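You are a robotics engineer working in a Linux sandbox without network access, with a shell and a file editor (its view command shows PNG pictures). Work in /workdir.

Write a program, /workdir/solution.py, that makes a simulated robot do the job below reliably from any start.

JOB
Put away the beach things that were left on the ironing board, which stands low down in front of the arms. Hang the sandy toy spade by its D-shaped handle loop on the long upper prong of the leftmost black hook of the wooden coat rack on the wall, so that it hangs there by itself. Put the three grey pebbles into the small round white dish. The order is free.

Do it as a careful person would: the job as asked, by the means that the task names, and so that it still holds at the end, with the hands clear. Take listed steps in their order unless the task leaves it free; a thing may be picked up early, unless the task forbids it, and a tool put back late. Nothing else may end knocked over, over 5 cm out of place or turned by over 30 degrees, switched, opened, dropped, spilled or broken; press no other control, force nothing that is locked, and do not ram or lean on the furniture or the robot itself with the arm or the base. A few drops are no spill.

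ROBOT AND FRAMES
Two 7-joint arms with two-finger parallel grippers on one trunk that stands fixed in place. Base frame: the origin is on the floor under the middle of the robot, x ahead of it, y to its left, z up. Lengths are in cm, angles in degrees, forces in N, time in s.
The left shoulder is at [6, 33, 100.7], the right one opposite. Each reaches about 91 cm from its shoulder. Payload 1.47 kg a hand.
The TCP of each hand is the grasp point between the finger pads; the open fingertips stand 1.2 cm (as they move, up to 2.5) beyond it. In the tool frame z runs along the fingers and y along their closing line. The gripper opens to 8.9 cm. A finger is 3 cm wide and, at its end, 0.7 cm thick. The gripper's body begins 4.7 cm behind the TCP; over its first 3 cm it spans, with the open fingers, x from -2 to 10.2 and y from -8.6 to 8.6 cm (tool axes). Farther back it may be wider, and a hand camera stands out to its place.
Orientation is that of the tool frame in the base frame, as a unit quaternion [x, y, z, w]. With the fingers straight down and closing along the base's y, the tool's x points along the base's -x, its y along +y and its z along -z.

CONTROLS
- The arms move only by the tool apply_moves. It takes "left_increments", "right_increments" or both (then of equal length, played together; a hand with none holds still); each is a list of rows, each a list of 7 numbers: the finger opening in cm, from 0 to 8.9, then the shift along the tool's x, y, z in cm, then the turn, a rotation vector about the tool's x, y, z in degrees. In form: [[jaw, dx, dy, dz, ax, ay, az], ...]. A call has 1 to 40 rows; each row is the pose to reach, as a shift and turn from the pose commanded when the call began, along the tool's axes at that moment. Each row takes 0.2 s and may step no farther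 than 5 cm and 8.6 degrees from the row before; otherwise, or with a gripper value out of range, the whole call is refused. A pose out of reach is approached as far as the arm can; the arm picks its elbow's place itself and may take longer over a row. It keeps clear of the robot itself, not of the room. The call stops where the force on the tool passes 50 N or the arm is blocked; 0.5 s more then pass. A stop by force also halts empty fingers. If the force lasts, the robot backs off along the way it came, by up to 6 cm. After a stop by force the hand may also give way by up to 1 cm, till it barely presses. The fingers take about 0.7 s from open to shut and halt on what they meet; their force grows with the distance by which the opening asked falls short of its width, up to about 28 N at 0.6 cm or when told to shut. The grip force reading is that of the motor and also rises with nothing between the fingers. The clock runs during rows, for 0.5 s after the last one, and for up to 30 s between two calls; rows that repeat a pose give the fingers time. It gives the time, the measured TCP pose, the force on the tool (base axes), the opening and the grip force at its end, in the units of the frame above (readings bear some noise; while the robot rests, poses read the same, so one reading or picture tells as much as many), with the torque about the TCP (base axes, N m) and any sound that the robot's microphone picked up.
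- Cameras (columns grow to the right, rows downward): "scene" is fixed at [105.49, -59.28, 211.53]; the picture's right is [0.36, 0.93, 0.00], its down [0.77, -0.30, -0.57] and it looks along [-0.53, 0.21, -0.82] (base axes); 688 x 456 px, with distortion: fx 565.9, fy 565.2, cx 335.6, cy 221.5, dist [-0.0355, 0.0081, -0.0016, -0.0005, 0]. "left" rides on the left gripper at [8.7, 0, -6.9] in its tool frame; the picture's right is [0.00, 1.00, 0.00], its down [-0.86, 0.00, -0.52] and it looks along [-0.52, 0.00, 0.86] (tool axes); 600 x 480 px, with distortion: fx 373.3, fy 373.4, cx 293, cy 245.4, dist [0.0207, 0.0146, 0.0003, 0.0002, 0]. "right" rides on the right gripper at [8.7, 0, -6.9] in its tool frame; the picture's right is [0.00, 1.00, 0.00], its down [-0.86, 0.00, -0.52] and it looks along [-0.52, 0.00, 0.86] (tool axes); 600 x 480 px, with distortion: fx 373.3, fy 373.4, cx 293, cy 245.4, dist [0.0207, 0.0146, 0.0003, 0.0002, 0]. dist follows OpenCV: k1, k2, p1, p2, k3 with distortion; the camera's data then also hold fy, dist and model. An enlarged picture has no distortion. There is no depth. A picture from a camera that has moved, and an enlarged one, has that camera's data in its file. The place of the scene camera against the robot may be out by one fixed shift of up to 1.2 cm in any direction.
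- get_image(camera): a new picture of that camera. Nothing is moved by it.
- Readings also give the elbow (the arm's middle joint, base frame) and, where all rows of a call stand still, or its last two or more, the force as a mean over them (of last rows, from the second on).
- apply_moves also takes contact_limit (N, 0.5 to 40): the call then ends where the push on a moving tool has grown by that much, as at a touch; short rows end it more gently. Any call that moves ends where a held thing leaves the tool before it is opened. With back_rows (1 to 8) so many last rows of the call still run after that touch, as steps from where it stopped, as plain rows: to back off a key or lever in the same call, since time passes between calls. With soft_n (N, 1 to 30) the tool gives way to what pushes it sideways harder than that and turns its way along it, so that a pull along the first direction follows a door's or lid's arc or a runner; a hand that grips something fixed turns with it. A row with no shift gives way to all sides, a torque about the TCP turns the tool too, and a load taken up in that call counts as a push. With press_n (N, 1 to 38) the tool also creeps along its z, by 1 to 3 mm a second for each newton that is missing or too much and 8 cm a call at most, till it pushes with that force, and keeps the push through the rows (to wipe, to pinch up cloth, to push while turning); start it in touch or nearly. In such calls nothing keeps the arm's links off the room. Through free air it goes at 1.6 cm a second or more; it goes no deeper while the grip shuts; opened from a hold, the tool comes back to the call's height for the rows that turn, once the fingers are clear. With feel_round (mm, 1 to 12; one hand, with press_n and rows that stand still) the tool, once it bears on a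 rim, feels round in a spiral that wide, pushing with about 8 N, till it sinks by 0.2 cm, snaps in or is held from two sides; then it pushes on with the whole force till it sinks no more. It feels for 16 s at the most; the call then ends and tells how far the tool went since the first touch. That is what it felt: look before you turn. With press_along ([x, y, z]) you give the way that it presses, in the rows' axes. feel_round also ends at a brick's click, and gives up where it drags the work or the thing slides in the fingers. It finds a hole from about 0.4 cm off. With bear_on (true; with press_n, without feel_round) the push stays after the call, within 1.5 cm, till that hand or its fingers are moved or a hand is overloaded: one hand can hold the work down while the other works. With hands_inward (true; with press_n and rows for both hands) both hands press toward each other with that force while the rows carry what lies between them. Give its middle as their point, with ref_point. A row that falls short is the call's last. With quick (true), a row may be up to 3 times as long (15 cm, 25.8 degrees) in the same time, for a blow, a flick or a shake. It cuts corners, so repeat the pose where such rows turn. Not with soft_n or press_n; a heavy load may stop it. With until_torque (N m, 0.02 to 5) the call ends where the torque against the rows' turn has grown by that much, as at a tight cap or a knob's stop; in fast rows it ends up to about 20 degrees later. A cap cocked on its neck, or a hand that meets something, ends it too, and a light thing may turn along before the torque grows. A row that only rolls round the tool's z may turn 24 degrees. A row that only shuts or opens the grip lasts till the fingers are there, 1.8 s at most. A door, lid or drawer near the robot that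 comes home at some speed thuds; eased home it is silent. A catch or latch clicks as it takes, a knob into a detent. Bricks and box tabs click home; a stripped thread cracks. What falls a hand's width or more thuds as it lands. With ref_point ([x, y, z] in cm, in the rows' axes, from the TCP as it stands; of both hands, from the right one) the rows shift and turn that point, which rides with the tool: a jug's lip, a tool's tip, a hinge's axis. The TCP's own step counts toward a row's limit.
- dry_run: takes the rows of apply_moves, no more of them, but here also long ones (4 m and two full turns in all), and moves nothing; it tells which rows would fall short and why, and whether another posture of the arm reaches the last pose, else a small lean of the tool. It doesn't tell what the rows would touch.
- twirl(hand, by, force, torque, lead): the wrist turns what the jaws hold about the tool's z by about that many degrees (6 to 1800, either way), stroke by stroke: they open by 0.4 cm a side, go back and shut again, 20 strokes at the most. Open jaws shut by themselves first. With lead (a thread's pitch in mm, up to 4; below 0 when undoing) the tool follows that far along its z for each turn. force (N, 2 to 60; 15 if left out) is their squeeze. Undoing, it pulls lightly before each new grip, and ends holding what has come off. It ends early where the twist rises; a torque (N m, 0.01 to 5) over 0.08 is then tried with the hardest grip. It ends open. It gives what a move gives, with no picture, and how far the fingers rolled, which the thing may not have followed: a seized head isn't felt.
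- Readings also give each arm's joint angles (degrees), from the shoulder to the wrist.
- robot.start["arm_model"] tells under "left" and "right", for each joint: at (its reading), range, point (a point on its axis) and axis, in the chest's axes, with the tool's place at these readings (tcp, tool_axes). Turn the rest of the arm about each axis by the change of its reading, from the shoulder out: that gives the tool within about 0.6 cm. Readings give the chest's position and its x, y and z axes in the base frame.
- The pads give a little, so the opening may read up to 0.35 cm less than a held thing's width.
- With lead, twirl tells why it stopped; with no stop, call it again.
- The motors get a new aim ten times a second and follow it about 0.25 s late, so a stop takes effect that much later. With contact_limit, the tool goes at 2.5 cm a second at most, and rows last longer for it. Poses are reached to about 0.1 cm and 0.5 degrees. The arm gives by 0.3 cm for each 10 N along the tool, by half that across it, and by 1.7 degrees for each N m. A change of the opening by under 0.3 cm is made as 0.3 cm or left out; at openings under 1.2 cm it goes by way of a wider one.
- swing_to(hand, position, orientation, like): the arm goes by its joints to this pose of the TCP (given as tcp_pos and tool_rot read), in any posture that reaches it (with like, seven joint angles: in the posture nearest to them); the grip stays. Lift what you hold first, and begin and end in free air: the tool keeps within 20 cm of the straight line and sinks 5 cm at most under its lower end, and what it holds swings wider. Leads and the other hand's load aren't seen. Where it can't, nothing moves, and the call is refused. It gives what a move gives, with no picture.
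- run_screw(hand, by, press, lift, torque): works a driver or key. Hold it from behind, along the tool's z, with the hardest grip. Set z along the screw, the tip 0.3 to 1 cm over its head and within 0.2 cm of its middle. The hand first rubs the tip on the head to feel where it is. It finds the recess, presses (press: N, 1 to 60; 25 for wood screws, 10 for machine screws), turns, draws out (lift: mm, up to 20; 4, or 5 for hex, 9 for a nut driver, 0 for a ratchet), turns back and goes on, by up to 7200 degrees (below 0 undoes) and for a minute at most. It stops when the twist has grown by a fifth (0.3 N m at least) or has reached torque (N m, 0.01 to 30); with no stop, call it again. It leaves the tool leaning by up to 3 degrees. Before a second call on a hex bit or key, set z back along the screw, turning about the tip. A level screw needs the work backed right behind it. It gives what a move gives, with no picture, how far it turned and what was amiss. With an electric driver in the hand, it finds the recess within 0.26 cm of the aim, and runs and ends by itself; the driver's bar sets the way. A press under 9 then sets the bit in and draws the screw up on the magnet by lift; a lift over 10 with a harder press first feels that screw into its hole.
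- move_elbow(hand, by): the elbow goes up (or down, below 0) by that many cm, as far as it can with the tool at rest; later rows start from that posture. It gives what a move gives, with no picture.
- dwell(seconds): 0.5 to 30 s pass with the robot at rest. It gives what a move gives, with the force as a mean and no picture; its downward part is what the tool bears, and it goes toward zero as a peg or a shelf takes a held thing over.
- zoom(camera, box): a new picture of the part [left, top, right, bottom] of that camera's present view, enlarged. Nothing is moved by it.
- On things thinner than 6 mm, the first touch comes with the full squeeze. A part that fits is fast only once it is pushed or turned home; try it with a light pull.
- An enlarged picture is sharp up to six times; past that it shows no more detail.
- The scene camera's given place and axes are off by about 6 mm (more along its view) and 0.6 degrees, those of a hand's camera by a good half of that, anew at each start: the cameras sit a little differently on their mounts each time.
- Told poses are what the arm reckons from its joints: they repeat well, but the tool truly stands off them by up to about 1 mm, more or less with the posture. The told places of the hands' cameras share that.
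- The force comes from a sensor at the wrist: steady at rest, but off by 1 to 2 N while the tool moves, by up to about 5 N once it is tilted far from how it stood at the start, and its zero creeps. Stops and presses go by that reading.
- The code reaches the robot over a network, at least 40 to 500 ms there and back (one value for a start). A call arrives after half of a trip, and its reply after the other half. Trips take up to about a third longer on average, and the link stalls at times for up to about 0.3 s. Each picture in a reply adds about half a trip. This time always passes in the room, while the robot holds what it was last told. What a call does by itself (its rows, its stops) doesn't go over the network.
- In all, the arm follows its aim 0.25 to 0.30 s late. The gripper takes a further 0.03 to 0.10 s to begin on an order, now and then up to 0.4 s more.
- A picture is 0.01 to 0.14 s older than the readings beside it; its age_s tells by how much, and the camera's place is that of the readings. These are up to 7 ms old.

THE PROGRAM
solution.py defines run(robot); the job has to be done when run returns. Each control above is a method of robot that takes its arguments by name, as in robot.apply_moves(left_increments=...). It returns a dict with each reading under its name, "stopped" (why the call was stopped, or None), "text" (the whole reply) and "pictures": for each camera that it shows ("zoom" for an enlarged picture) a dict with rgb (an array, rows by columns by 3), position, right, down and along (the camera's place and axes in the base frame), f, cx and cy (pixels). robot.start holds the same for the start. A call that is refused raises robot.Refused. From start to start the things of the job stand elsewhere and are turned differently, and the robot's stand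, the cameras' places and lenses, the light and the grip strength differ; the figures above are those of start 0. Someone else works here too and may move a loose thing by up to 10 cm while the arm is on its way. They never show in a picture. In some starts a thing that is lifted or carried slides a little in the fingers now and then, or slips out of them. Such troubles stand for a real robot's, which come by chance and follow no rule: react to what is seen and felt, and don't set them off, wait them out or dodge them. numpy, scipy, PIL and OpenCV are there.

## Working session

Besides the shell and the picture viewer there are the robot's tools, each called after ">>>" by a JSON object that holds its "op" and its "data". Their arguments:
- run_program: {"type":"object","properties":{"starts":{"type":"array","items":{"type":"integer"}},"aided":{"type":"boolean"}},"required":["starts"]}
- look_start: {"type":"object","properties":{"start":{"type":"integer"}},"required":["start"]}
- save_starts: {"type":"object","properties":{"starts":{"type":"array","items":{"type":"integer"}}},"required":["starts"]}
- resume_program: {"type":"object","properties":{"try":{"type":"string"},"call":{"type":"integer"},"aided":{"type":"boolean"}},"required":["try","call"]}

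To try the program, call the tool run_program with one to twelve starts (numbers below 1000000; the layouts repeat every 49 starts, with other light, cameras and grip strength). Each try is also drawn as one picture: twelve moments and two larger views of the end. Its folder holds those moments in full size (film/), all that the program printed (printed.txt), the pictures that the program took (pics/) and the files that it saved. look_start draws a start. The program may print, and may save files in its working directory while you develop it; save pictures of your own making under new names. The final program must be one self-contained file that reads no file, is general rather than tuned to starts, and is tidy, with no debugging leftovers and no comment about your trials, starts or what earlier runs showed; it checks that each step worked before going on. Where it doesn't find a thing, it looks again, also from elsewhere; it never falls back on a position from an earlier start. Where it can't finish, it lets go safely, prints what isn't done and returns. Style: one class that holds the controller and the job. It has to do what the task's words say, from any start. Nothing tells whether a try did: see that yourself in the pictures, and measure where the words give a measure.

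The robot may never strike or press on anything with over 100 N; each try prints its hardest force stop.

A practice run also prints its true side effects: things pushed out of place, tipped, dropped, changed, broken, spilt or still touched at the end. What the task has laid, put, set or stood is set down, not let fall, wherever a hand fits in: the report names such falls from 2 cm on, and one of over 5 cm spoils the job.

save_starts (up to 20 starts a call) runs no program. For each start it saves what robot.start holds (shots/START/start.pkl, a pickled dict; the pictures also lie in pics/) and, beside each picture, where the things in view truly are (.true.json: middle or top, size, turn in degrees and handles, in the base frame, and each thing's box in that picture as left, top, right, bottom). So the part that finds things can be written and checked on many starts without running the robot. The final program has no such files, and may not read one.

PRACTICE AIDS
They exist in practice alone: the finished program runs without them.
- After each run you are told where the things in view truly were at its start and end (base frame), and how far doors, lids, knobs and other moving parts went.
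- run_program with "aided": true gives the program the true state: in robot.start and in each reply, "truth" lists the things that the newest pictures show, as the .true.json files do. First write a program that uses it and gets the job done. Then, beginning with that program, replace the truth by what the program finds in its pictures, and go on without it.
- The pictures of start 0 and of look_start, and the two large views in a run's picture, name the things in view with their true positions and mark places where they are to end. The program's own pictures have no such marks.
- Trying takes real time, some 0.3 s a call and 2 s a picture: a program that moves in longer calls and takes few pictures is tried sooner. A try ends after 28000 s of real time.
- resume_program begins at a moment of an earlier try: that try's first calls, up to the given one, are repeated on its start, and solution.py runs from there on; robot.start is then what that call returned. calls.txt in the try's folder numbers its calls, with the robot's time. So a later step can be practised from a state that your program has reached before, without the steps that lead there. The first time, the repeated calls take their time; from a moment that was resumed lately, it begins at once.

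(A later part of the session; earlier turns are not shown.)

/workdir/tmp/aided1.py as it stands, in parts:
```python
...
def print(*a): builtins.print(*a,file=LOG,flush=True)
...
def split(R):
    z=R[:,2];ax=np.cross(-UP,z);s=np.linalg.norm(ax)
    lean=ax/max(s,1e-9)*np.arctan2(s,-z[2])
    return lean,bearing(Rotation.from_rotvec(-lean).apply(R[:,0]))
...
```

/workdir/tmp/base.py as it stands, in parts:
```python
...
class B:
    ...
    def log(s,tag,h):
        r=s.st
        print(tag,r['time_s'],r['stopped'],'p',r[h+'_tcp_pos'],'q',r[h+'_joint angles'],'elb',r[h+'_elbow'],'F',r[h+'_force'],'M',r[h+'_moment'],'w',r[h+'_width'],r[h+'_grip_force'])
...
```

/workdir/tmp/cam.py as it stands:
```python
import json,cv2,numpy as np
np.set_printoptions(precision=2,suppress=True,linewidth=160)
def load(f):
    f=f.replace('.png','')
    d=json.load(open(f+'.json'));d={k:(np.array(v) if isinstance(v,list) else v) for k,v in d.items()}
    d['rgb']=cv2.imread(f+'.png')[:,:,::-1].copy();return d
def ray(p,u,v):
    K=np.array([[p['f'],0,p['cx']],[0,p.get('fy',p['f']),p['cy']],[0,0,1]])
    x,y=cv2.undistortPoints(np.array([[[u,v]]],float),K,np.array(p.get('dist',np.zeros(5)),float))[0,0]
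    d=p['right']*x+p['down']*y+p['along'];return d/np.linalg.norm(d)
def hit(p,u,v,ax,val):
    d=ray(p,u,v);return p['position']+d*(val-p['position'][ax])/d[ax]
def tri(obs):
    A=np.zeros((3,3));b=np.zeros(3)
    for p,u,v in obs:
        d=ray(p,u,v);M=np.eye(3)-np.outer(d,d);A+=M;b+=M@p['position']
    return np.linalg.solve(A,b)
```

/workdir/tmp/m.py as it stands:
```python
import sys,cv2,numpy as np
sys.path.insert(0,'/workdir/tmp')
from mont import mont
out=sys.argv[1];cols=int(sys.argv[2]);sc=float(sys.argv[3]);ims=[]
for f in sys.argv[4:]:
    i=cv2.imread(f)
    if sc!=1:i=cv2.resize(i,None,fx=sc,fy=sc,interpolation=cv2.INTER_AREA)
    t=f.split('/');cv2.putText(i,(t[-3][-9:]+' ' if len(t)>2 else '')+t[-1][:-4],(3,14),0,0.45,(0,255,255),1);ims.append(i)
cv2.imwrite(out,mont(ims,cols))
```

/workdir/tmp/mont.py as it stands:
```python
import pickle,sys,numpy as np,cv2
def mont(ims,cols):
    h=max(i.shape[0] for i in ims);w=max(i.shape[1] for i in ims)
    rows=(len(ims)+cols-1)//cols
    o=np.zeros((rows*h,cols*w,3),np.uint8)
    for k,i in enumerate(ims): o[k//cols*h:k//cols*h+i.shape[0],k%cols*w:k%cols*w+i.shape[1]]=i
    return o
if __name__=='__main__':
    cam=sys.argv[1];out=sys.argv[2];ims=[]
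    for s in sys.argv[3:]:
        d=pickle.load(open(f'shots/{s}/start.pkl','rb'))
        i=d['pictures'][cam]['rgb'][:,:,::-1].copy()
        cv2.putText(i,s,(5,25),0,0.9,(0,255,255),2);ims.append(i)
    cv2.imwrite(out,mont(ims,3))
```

View /workdir/tmp/a.png

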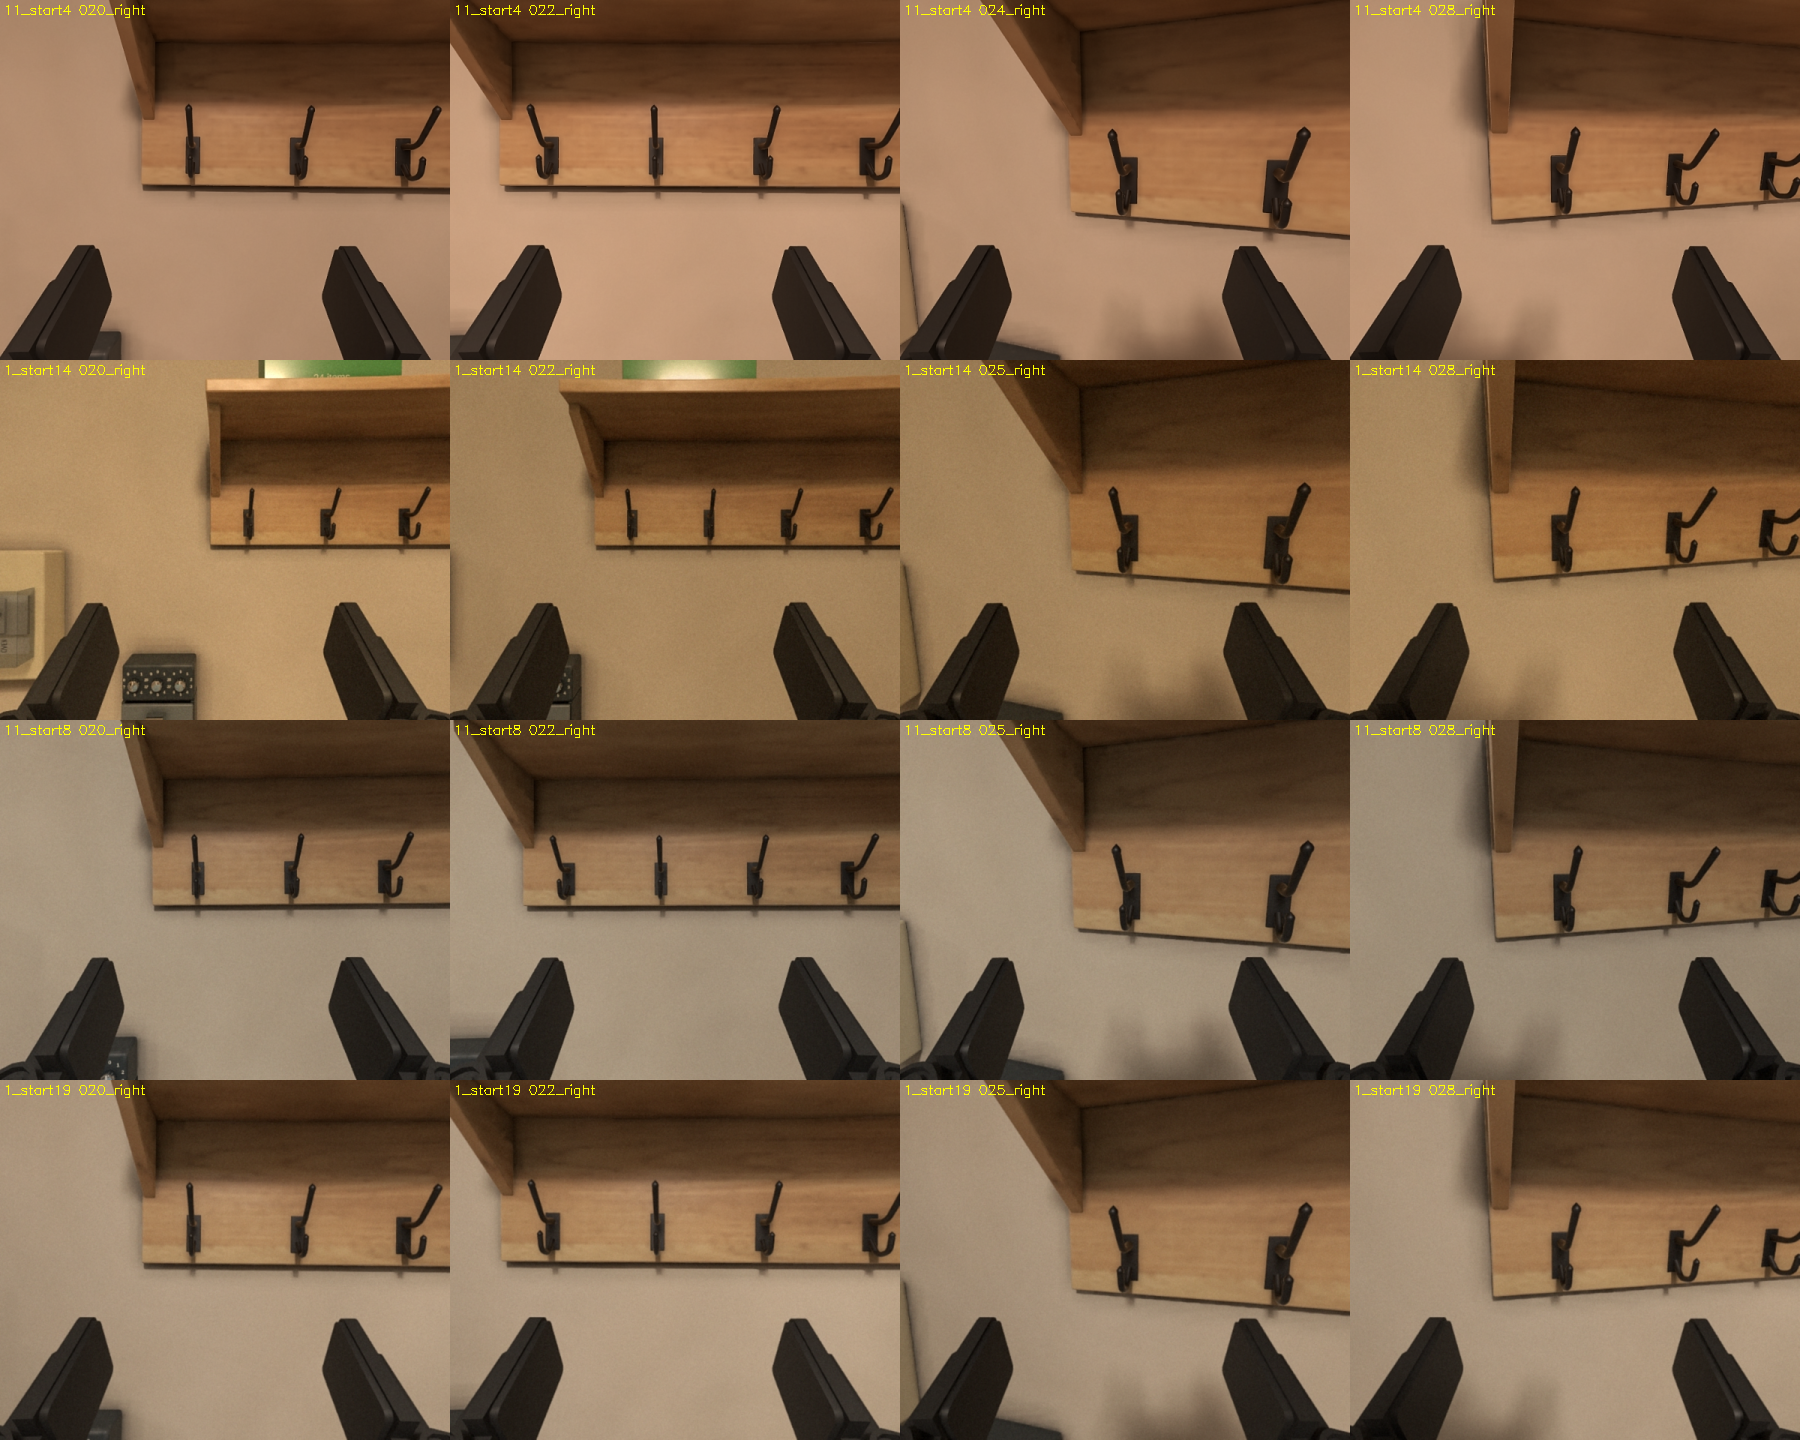

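```bash
cd /workdir; d=runs/011_start14/pics; python3 tmp/m.py tmp/a.png 5 0.64 $(for n in 010_left 014_right 032_right 036_right 042_right 044_right 047_right 050_right 055_right 060_right 064_right 068_right 072_right 075_right 078_right 090_right 094_right 096_right 122_right 128_right; do echo $d/$n.png; done)
```

```text
(no output)
```

View /workdir/tmp/a.png

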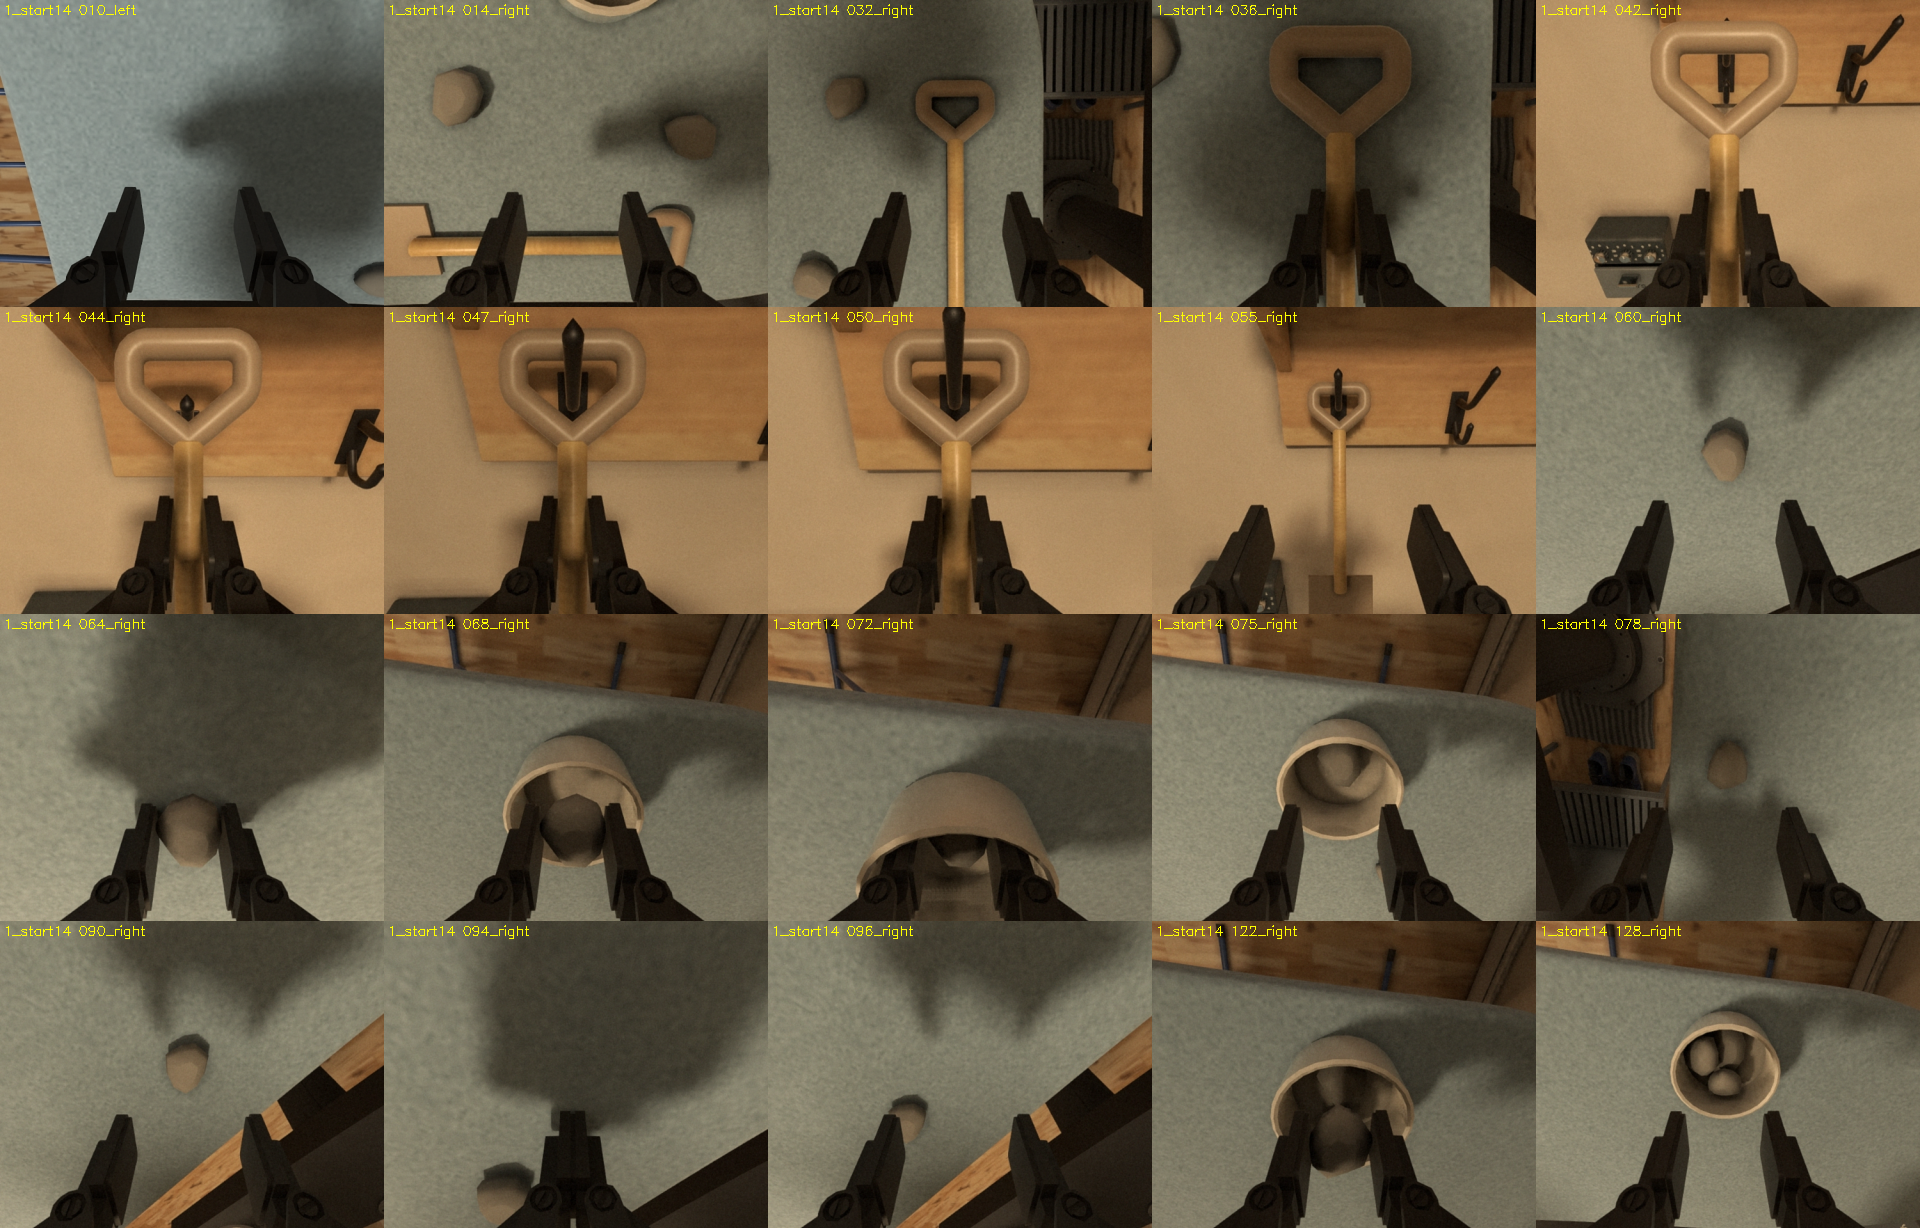

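```bash
cd /workdir; cat > tmp/c1.py <<'E'
import cv2,numpy as np,sys
sys.path.insert(0,'tmp')
from mont import mont
fs=['011_start14/pics/008_right','011_start14/pics/078_right','011_start4/pics/008_right','011_start6/pics/008_right','011_start36/pics/008_right','011_start14/pics/032_right']
ims=[]
for f in fs:
    i=cv2.imread('runs/'+f+'.png');b,g,r=cv2.split(np.log(cv2.GaussianBlur(i.astype(np.float32),(0,0),1.0)+4))
    row=[i]
    for c,sc in ((r-b,0.6),(r-g,0.3),((r-g)-0.4*(g-b),0.25)):
        m=np.median(c[150:300,150:450])
        row.append(cv2.applyColorMap(np.clip((c-m)/sc*180+60,0,255).astype(np.uint8),cv2.COLORMAP_TURBO))
    ims+=[cv2.resize(x,None,fx=.62,fy=.62,interpolation=cv2.INTER_AREA) for x in row]
cv2.imwrite('tmp/a.png',mont(ims,4))
E
python3 tmp/c1.py
```

```text
(no output)
```

View /workdir/tmp/a.png

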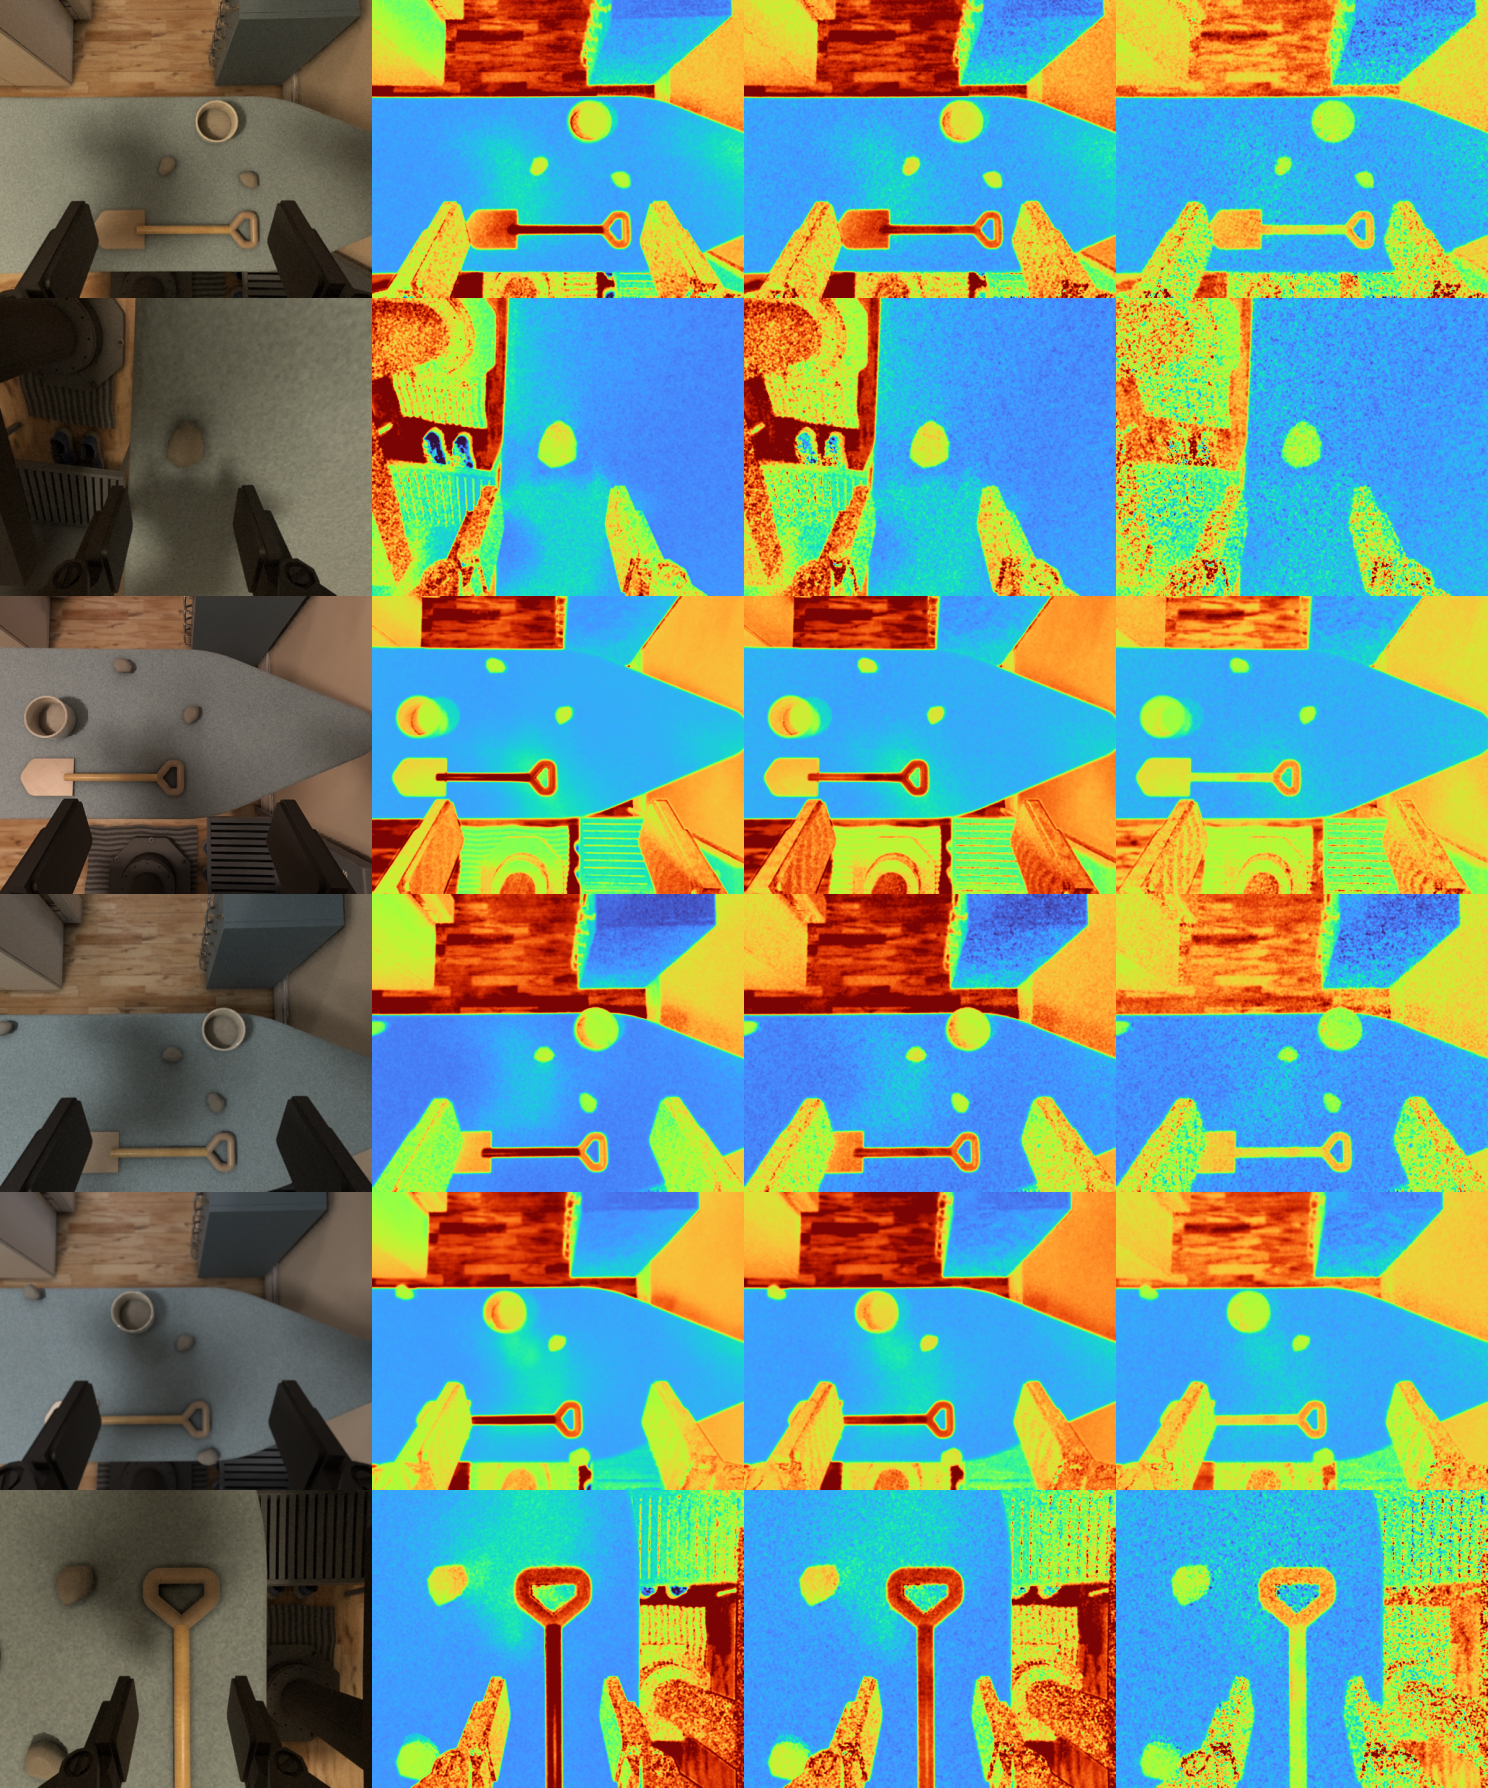

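```bash
cd /workdir; ls runs/011_start14/film; python3 -c "
import cv2;i=cv2.imread('runs/011_start14/film.png');print(i.shape);cv2.imwrite('tmp/a.png',i[int(i.shape[0]*0.58):])"; grep -l goal shots/*/pics/*.true.json | head -3; cat shots/0/pics/000_scene.true.json | head -c 2500
```

```text
00_0s.png
01_13s.png
02_31s.png
03_44s.png
04_58s.png
05_70s.png
06_93s.png
07_104s.png
08_118s.png
09_134s.png
10_162s.png
11_180s.png
(1000, 1280, 3)
{"time_s": 0.0, "things": [{"name": "sand spade", "centre": [55.0, -11.5, 88.7], "size": [8.5, 35.2, 2.1], "yaw": 0.0, "tilt": 0, "foot_top_z": [87.6, 89.8], "box": [375, 255, 506, 319]}, {"name": "left coat rack hook", "top": [35.0, -69.5, 161.8], "size": [0.8, 1.5], "yaw": 180.0}, {"name": "beach pebble", "centre": [72.8, -21.9, 88.8], "size": [4.5, 3.4, 1.8], "yaw": 36.0, "tilt": 0, "foot_top_z": [87.9, 89.7], "box": [427, 358, 446, 373]}, {"name": "ramekin", "centre": [68.6, 8.9, 90.0], "size": [8.6, 8.2, 4.2], "yaw": 93.0, "tilt": 0, "foot_top_z": [87.9, 92.1], "box": [526, 282, 567, 322]}, {"name": "beach pebble", "centre": [48.0, 15.7, 88.8], "size": [4.2, 3.2, 1.8], "yaw": -141.0, "tilt": 0, "foot_top_z": [87.9, 89.7], "box": [516, 224, 531, 237]}, {"name": "beach pebble", "centre": [64.3, -22.5, 88.8], "size": [4.6, 3.3, 1.8], "yaw": -152.0, "tilt": 0, "foot_top_z": [87.9, 89.7], "box": [411, 325, 426, 341]}, {"name": "right key safe code wheel", "centre": [48.6, -68.3, 128.5], "handles": [[48.6, -68.1, 128.5]], "moves": "turns", "axis": [0.0, -1.0, 0.0], "pivot": [48.6, -69.0, 128.5], "now": 0.0, "shut_open": [0.0, 324.0], "box": [163, 242, 174, 255]}, {"name": "key safe door", "centre": [53.0, -68.4, 120.2], "handles": [[53.0, -66.7, 123.2]], "moves": "turns", "axis": [-1.0, 0.0, 0.0], "pivot": [53.0, -68.4, 115.2], "now":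 -0.0, "shut_open": [0.0, 95.0], "box": [169, 254, 198, 336]}, {"name": "middle key safe code wheel", "centre": [53.0, -68.3, 128.5], "handles": [[53.0, -68.1, 128.5]], "moves": "turns", "axis": [0.0, -1.0, 0.0], "pivot": [53.0, -69.0, 128.5], "now": 0.0, "shut_open": [0.0, 324.0], "box": [169, 263, 180, 277]}, {"name": "left key safe code wheel", "centre": [57.4, -68.3, 128.5], "handles": [[57.4, -68.1, 128.5]], "moves": "turns", "axis": [0.0, -1.0, 0.0], "pivot": [57.4, -69.0, 128.5], "now": 0.0, "shut_open": [0.0, 324.0], "box": [174, 284, 186, 299]}]}
```

View /workdir/tmp/a.png

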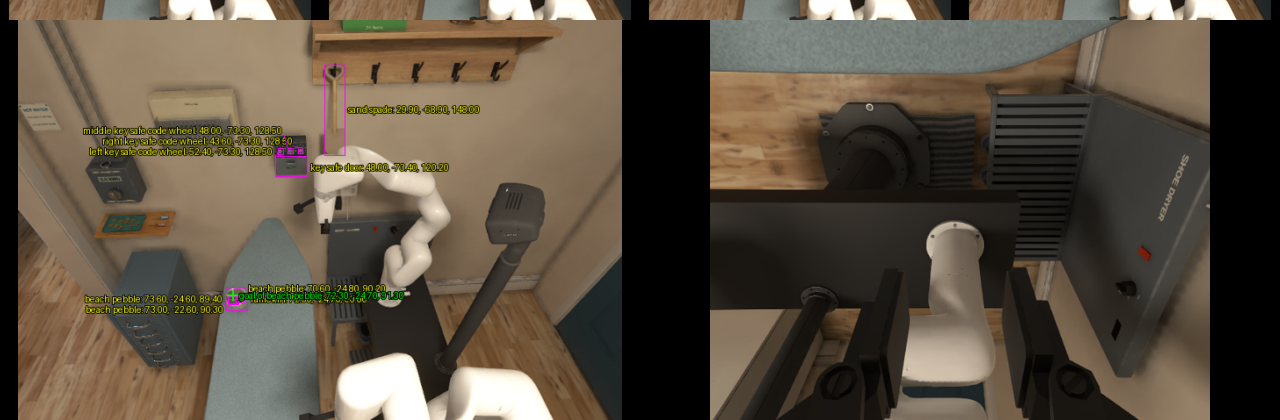

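```bash
cd /workdir; grep -h " q \[" runs/011_start14/log.txt | cut -c1-130 | awk '{$3="";print}' | head -40; echo; grep -h " q \[" runs/011_start39/log.txt | cut -c1-140| head -30; grep -h "IN" runs/011_start*/log.txt | cut -c1-100 | awk 'NR%1==0' | tail -24
```

```text
down right  [ 50. -22.77 90.89] err 0.04 q [ 12 10 14 116 -30 71 131] w 4.99 0.0 []
shut right  [ 50. -22.76 90.9 ] err 0.01 q [ 12 10 14 116 -30 71 131] w 1.61 27.8 []
front right  [ 30.26 -52.58 157.17] err 0.35 q [ 6 -25 5 85 -94 100 59] w 1.61 28.0 []
tip right  [ 29.94 -64.14 160.57] err 0.10 q [ 5 -20 -13 74 -89 82 54] w 1.61 27.7 []
right 66.8  in row 6 (right hand): TOUCH [ 29.97 -68.62 155.49] err 0.13 q [ 3 -29 -18 94 -100 71 68] w 1.61 2
seat right  stopped in row 3 (right hand): TOUCH [ 29.93 -68.6 155.46] err 1.00 q [ 3 -29 -18 94 -100 72 68] w 1.
down right  [ 63.34 -14.63 90.46] err 0.08 q [16 28 2 89 -1 63 61] w 5.57 0.0 []
shut right  [ 63.34 -14.63 90.47] err 0.01 q [16 28 2 89 -1 63 61] w 3.4 27.9 []
over right  [ 73.51 -24.92 96.03] err 0.15 q [ 4 50 7 45 -5 86 2] w 3.4 28.3 []
set right  stopped in row 6 (right hand): TOUCH [ 73.33 -24.94 91.05] err 0.48 q [ 3 47 7 58 -5 75 2] w 3.4 27.2 []
down right  [45.76 4.87 90.5 ] err 0.07 q [ 18 21 30 104 -12 59 -47] w 5.63 0.1 []
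shut right  [45.77 4.87 90.54] err 0.04 q [ 18 21 30 103 -12 59 -47] w 3.15 27.7 []
over right  stopped in row 5 (right hand): the held thing left the tool; the commanded pose is now the measured one [53.8
down right  [49.94 -4.6 90.44] err 0.07 q [ 22 14 12 110 -3 56 87] w 5.59 0.1 []
shut right  [49.94 -4.6 90.48] err 0.04 q [ 22 14 12 110 -3 56 87] w 0.0 21.9 []
down right  [50. 1.99 90.49] err 0.01 q [ 12 24 30 100 -13 60 -76] w 5.59 0.0 []
shut right  [50.03 2.04 90.67] err 0.19 q [ 12 23 30 100 -13 60 -76] w 3.15 28.1 []
over right  [ 71.53 -24.8 96.18] err 0.24 q [ 5 42 4 58 -3 80 1] w 3.15 28.0 []
set right  stopped in row 21 (right hand): TOUCH [ 71.39 -24.87 92.77] err 2.00 q [ 5 41 4 64 -3 74 2] w 3.15 28.5 []
down right  [ 60.47 -32.03 90.44] err 0.10 q [ -9 18 11 105 -4 57 -62] w 5.57 0.0 []
shut right  [ 60.46 -32.03 90.44] err 0.01 q [ -9 18 11 105 -4 57 -62] w 3.29 27.3 []
over right  [ 73.08 -24.64 96.04] err 0.11 q [ 6 47 3 50 -2 83 1] w 3.29 27.8 []
set right  stopped in row 11 (right hand): TOUCH [ 73.08 -24.67 94.2 ] err 3.66 q [ 5 46 3 53 -2 80 1] w 3.29 27.5 []

  down right 53.5  [55.02 -7.8  90.85] err 0.02 q [ -7  73  94  77 -86 126 157] w 5.0 0.0 []
  shut right 54.9  [55.01 -7.79 90.87] err 0.02 q [ -7  73  94  77 -86 126 157] w 1.61 27.3 []
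  front right 63.4  [ 34.89 -37.95 156.78] err 0.39 q [ -65   12  122   70 -132  136   51] w 1.61 27.4 []
  tip right 66.1  [ 35.11 -49.21 160.54] err 0.04 q [ -76   23  132   68 -142  126   44] w 1.61 27.6 []
  seat right 74.9 stopped in row 5 (right hand): TOUCH [ 35.05 -53.54 155.23] err 0.77 q [ -91   41  145   97 -149  128   48] w 1.61 27.2 []
  down left 97.7  [74.36  0.35 90.83] err 0.08 q [ 11  53  16  58  15  54 -64] w 5.6 0.0 []
  shut left 99.9  [74.4   0.31 90.83] err 0.06 q [ 11  53  16  57  15  55 -64] w 0.0 22.3 []
  down left 108.4  [69.83  4.06 90.69] err 0.06 q [ 13  48  13  60   4  67 -70] w 5.56 0.1 []
  shut left 110.1  [69.88  4.07 90.79] err 0.11 q [ 13  48  13  60   5  67 -70] w 3.39 27.6 []
  over left 115.4  [75.35 21.55 96.36] err 0.13 q [12 49 -6 47  4 79 -1] w 3.39 27.7 []
  set left 119.2 stopped in row 13 (left hand): TOUCH [75.39 21.61 94.39] err 3.50 q [12 49 -6 50  4 76 -2] w 3.39 27.8 []
   left 122.9  [ 75.16  21.64 100.34] err 1.11 q [11 56 -5 28  4 91 -1] w 3.92 0.0 []
  down left 131.3  [79.94 -2.21 90.8 ] err 0.23 q [ 42  62 -23  50 -21  41  63] w 5.63 0.0 []
  shut left 133.5  [79.95 -2.19 90.84] err 0.05 q [ 42  62 -23  50 -21  41  63] w 3.18 27.7 []
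  over left 136.1 stopped in row 1 (left hand): the held thing left the tool; the commanded pose is now the measured one [79.81 -1.7  95.82]
   left 137.8  [ 79.79  -1.54 104.87] err 0.96 q [ 37  63 -20  25 -15  62  51] w 8.89 0.0 []
  down left 143.8  [79.34 -1.52 90.72] err 0.08 q [ 37  58 -14  55 -22  40  56] w 5.56 0.2 []
  shut left 145.8  [79.39 -1.57 90.81] err 0.11 q [ 37  58 -14  54 -22  40  56] w 3.01 28.2 []
  over left 150.8  [73.89 21.92 96.14] err 0.10 q [ 8 43  3 57 -2 75  1] w 3.01 27.8 []
  set left 155.1 stopped in row 16 (left hand): TOUCH [74.03 21.93 93.64] err 2.88 q [ 8 44  3 60 -2 72  1] w 3.01 28.2 []
  down right 171.1  [ 70.02 -20.94  90.52] err 0.07 q [-28  72  88  66 -72  95 -26] w 5.6 0.1 []
  shut right 173.3  [ 70.03 -20.83  90.55] err 0.11 q [-28  72  88  66 -72  95 -26] w 3.29 28.0 []
  relay right 177.4  [ 58.92 -11.93  95.75] err 0.13 q [-34  62  93  89 -62  93  35] w 3.29 27.9 []
  set right 182.3 stopped in row 20 (right hand): TOUCH [ 59.02 -11.82  90.54] err 0.50 q [-34  66  90  93 -66  89  37] w 3.29 28.0 []
  down left 200.0  [ 58.99 -11.9   90.64] err 0.05 q [ 32  48  20  60 -25  71  73] w 5.6 0.0 []
  shut left 201.9  [ 59.   -11.9   90.69] err 0.05 q [ 32  48  20  60 -25  71  73] w 3.29 28.3 []
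  over left 207.0  [75.07 21.65 96.29] err 0.15 q [ -2  50  24  48 -19  80   7] w 3.29 27.5 []
  set left 211.4 stopped in row 16 (left hand): TOUCH [75.21 21.7  93.68] err 2.89 q [ -2  50  24  53 -19  75   8] w 3.29 28.4 []
   IN 4.5 [-0.2 -0.2 -0.6] 0 [88.5, 90.3] dish shift [ 0.2 -0.1  0. ]
   IN 4.5 [-0.2 -0.2 -0.6] 0 [88.5, 90.3] dish shift [0. 0. 0.]
   IN 4.2 [-1.   2.   0.2] 44 [87.8, 92.6] dish shift [0. 0. 0.]
   IN 4.5 [-0.1 -0.3 -0.6] 0 [88.5, 90.3] dish shift [0.  0.1 0. ]
   IN 4.2 [-0.9  1.9  0.1] 41 [87.8, 92.5] dish shift [0.  0.1 0. ]
   IN 4.6 [ 0.9 -0.1  1. ] 7 [89.8, 92.2] dish shift [0.  0.1 0. ]
   IN 4.5 [-0.4 -0.2 -0.6] 0 [88.5, 90.3] dish shift [0.3 0.  0. ]
   IN 4.5 [-0.6 -0.4 -0.6] 0 [88.5, 90.3] dish shift [-0.4  0.4  0. ]
   IN 4.2 [-0.7  0.5  1. ] 9 [89.8, 92.3] dish shift [-0.4  0.4  0. ]
   IN 4.5 [-0.6 -0.5 -0.6] 0 [88.5, 90.3] dish shift [0. 0. 0.]
   IN 4.2 [-0.3  0.8  1.1] 31 [89.1, 93.1] dish shift [0. 0. 0.]
   IN 4.6 [1.5 1.2 1.9] 39 [89.6, 94.2] dish shift [0. 0. 0.]
   IN 4.5 [ 1.1  0.1 -0.6] 0 [88.5, 90.3] dish shift [0.5 0.  0. ]
   IN 4.5 [ 1.1  0.2 -0.6] 0 [88.5, 90.3] dish shift [-0.2  0.   0. ]
   IN 4.2 [-1.8 -0.5  0.1] 47 [87.6, 92.5] dish shift [-0.2  0.   0. ]
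   IN 4.5 [ 1.1  0.2 -0.6] 0 [88.5, 90.3] dish shift [0. 0. 0.]
   IN 4.2 [-1.8 -0.6  0. ] 45 [87.6, 92.5] dish shift [0. 0. 0.]
   IN 4.6 [1.3 0.6 1. ] 8 [89.8, 92.3] dish shift [0. 0. 0.]
   IN 4.5 [ 1.3 -0.4 -0.6] 0 [88.5, 90.3] dish shift [ 0.3 -0.1  0. ]
   IN 4.5 [ 1.2 -0.4 -0.6] 0 [88.5, 90.3] dish shift [-0.3  0.2  0. ]
   IN 4.2 [-1.9  0.1  0. ] 41 [87.6, 92.3] dish shift [-0.3  0.2  0. ]
   IN 4.5 [ 1.2 -0.4 -0.6] 0 [88.5, 90.3] dish shift [0. 0. 0.]
   IN 4.2 [-1.9  0.  -0.1] 36 [87.7, 92.2] dish shift [0. 0. 0.]
   IN 4.6 [ 1.2 -0.3  1.1] 7 [89.9, 92.3] dish shift [0. 0. 0.]
```

```bash
cd /workdir; cat > tmp/data.py <<'E'
import pickle,glob,sys,numpy as np
sys.path.insert(0,'/workdir/tmp')
from cam import load
def run(d):
    meta=pickle.load(open(d+'/meta.pkl','rb'))
    fs=[f for f in sorted(glob.glob(d+'/pics/*.png')) if '000_' not in f and 'zoom' not in f]
    out=[]
    for f,m in zip(fs,meta):
        p=load(f);assert np.allclose(p['position'],m['pos'],atol=.05),(f,p['position'],m['pos'])
        m=dict(m);m['pic']=p;m['file']=f;out.append(m)
    return out
STARTS=[4,14,8,19,36,6,1,17,39,45]
E
cat > tmp/c2.py <<'E'
from data import *
import cv2
from mont import mont
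ims=[]
for s in (14,8,36):
    m=run(f'/workdir/runs/011_start{s}')[9];p=m['pic'];print(m['file'],[t for t in m['truth'] if 'spade' in t['name']])
    S=np.array([t for t in m['truth'] if 'spade' in t['name']][0]['centre'])
    b,a=np.meshgrid(np.arange(-6,6,.02),np.arange(-3,10,.02))
    P=np.stack([S[0]-b,S[1]-16.3+a,np.full_like(a,88.72)],-1)
    c=(P-p['position'])@np.array([p['right'],p['down'],p['along']]).T;x=c[...,:2]/c[...,2:];r=(x*x).sum(-1,keepdims=True)
    uv=(x*(1+.0207*r+.0146*r*r)*p['f']+[p['cx'],p['cy']]).astype(np.float32)
    i=cv2.remap(p['rgb'][:,:,::-1],uv,None,cv2.INTER_CUBIC);i=np.clip(i*1.7,0,255).astype(np.uint8)
    for k in range(0,650,50):
        i[k,::4]=(0,255,255);i[::4,min(k,599)]=(0,255,255)
    ims.append(i)
cv2.imwrite('/workdir/tmp/a.png',np.hstack(ims))
E
cd tmp; python3 c2.py
```

```text
/workdir/runs/011_start14/pics/036_right.png [{'name': 'sand spade', 'centre': [49.9, -16.5, 88.7], 'size': [8.5, 35.2, 2.1], 'yaw': 0.0, 'tilt': 0, 'foot_top_z': [87.6, 89.8]}]
/workdir/runs/011_start8/pics/037_right.png [{'name': 'sand spade', 'centre': [60.0, -6.5, 88.7], 'size': [8.5, 35.2, 2.1], 'yaw': 0.0, 'tilt': 0, 'foot_top_z': [87.6, 89.8]}]
/workdir/runs/011_start36/pics/036_right.png [{'name': 'sand spade', 'centre': [50.0, -6.5, 88.7], 'size': [8.5, 35.2, 2.1], 'yaw': 0.0, 'tilt': 0, 'foot_top_z': [87.6, 89.8]}]
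```

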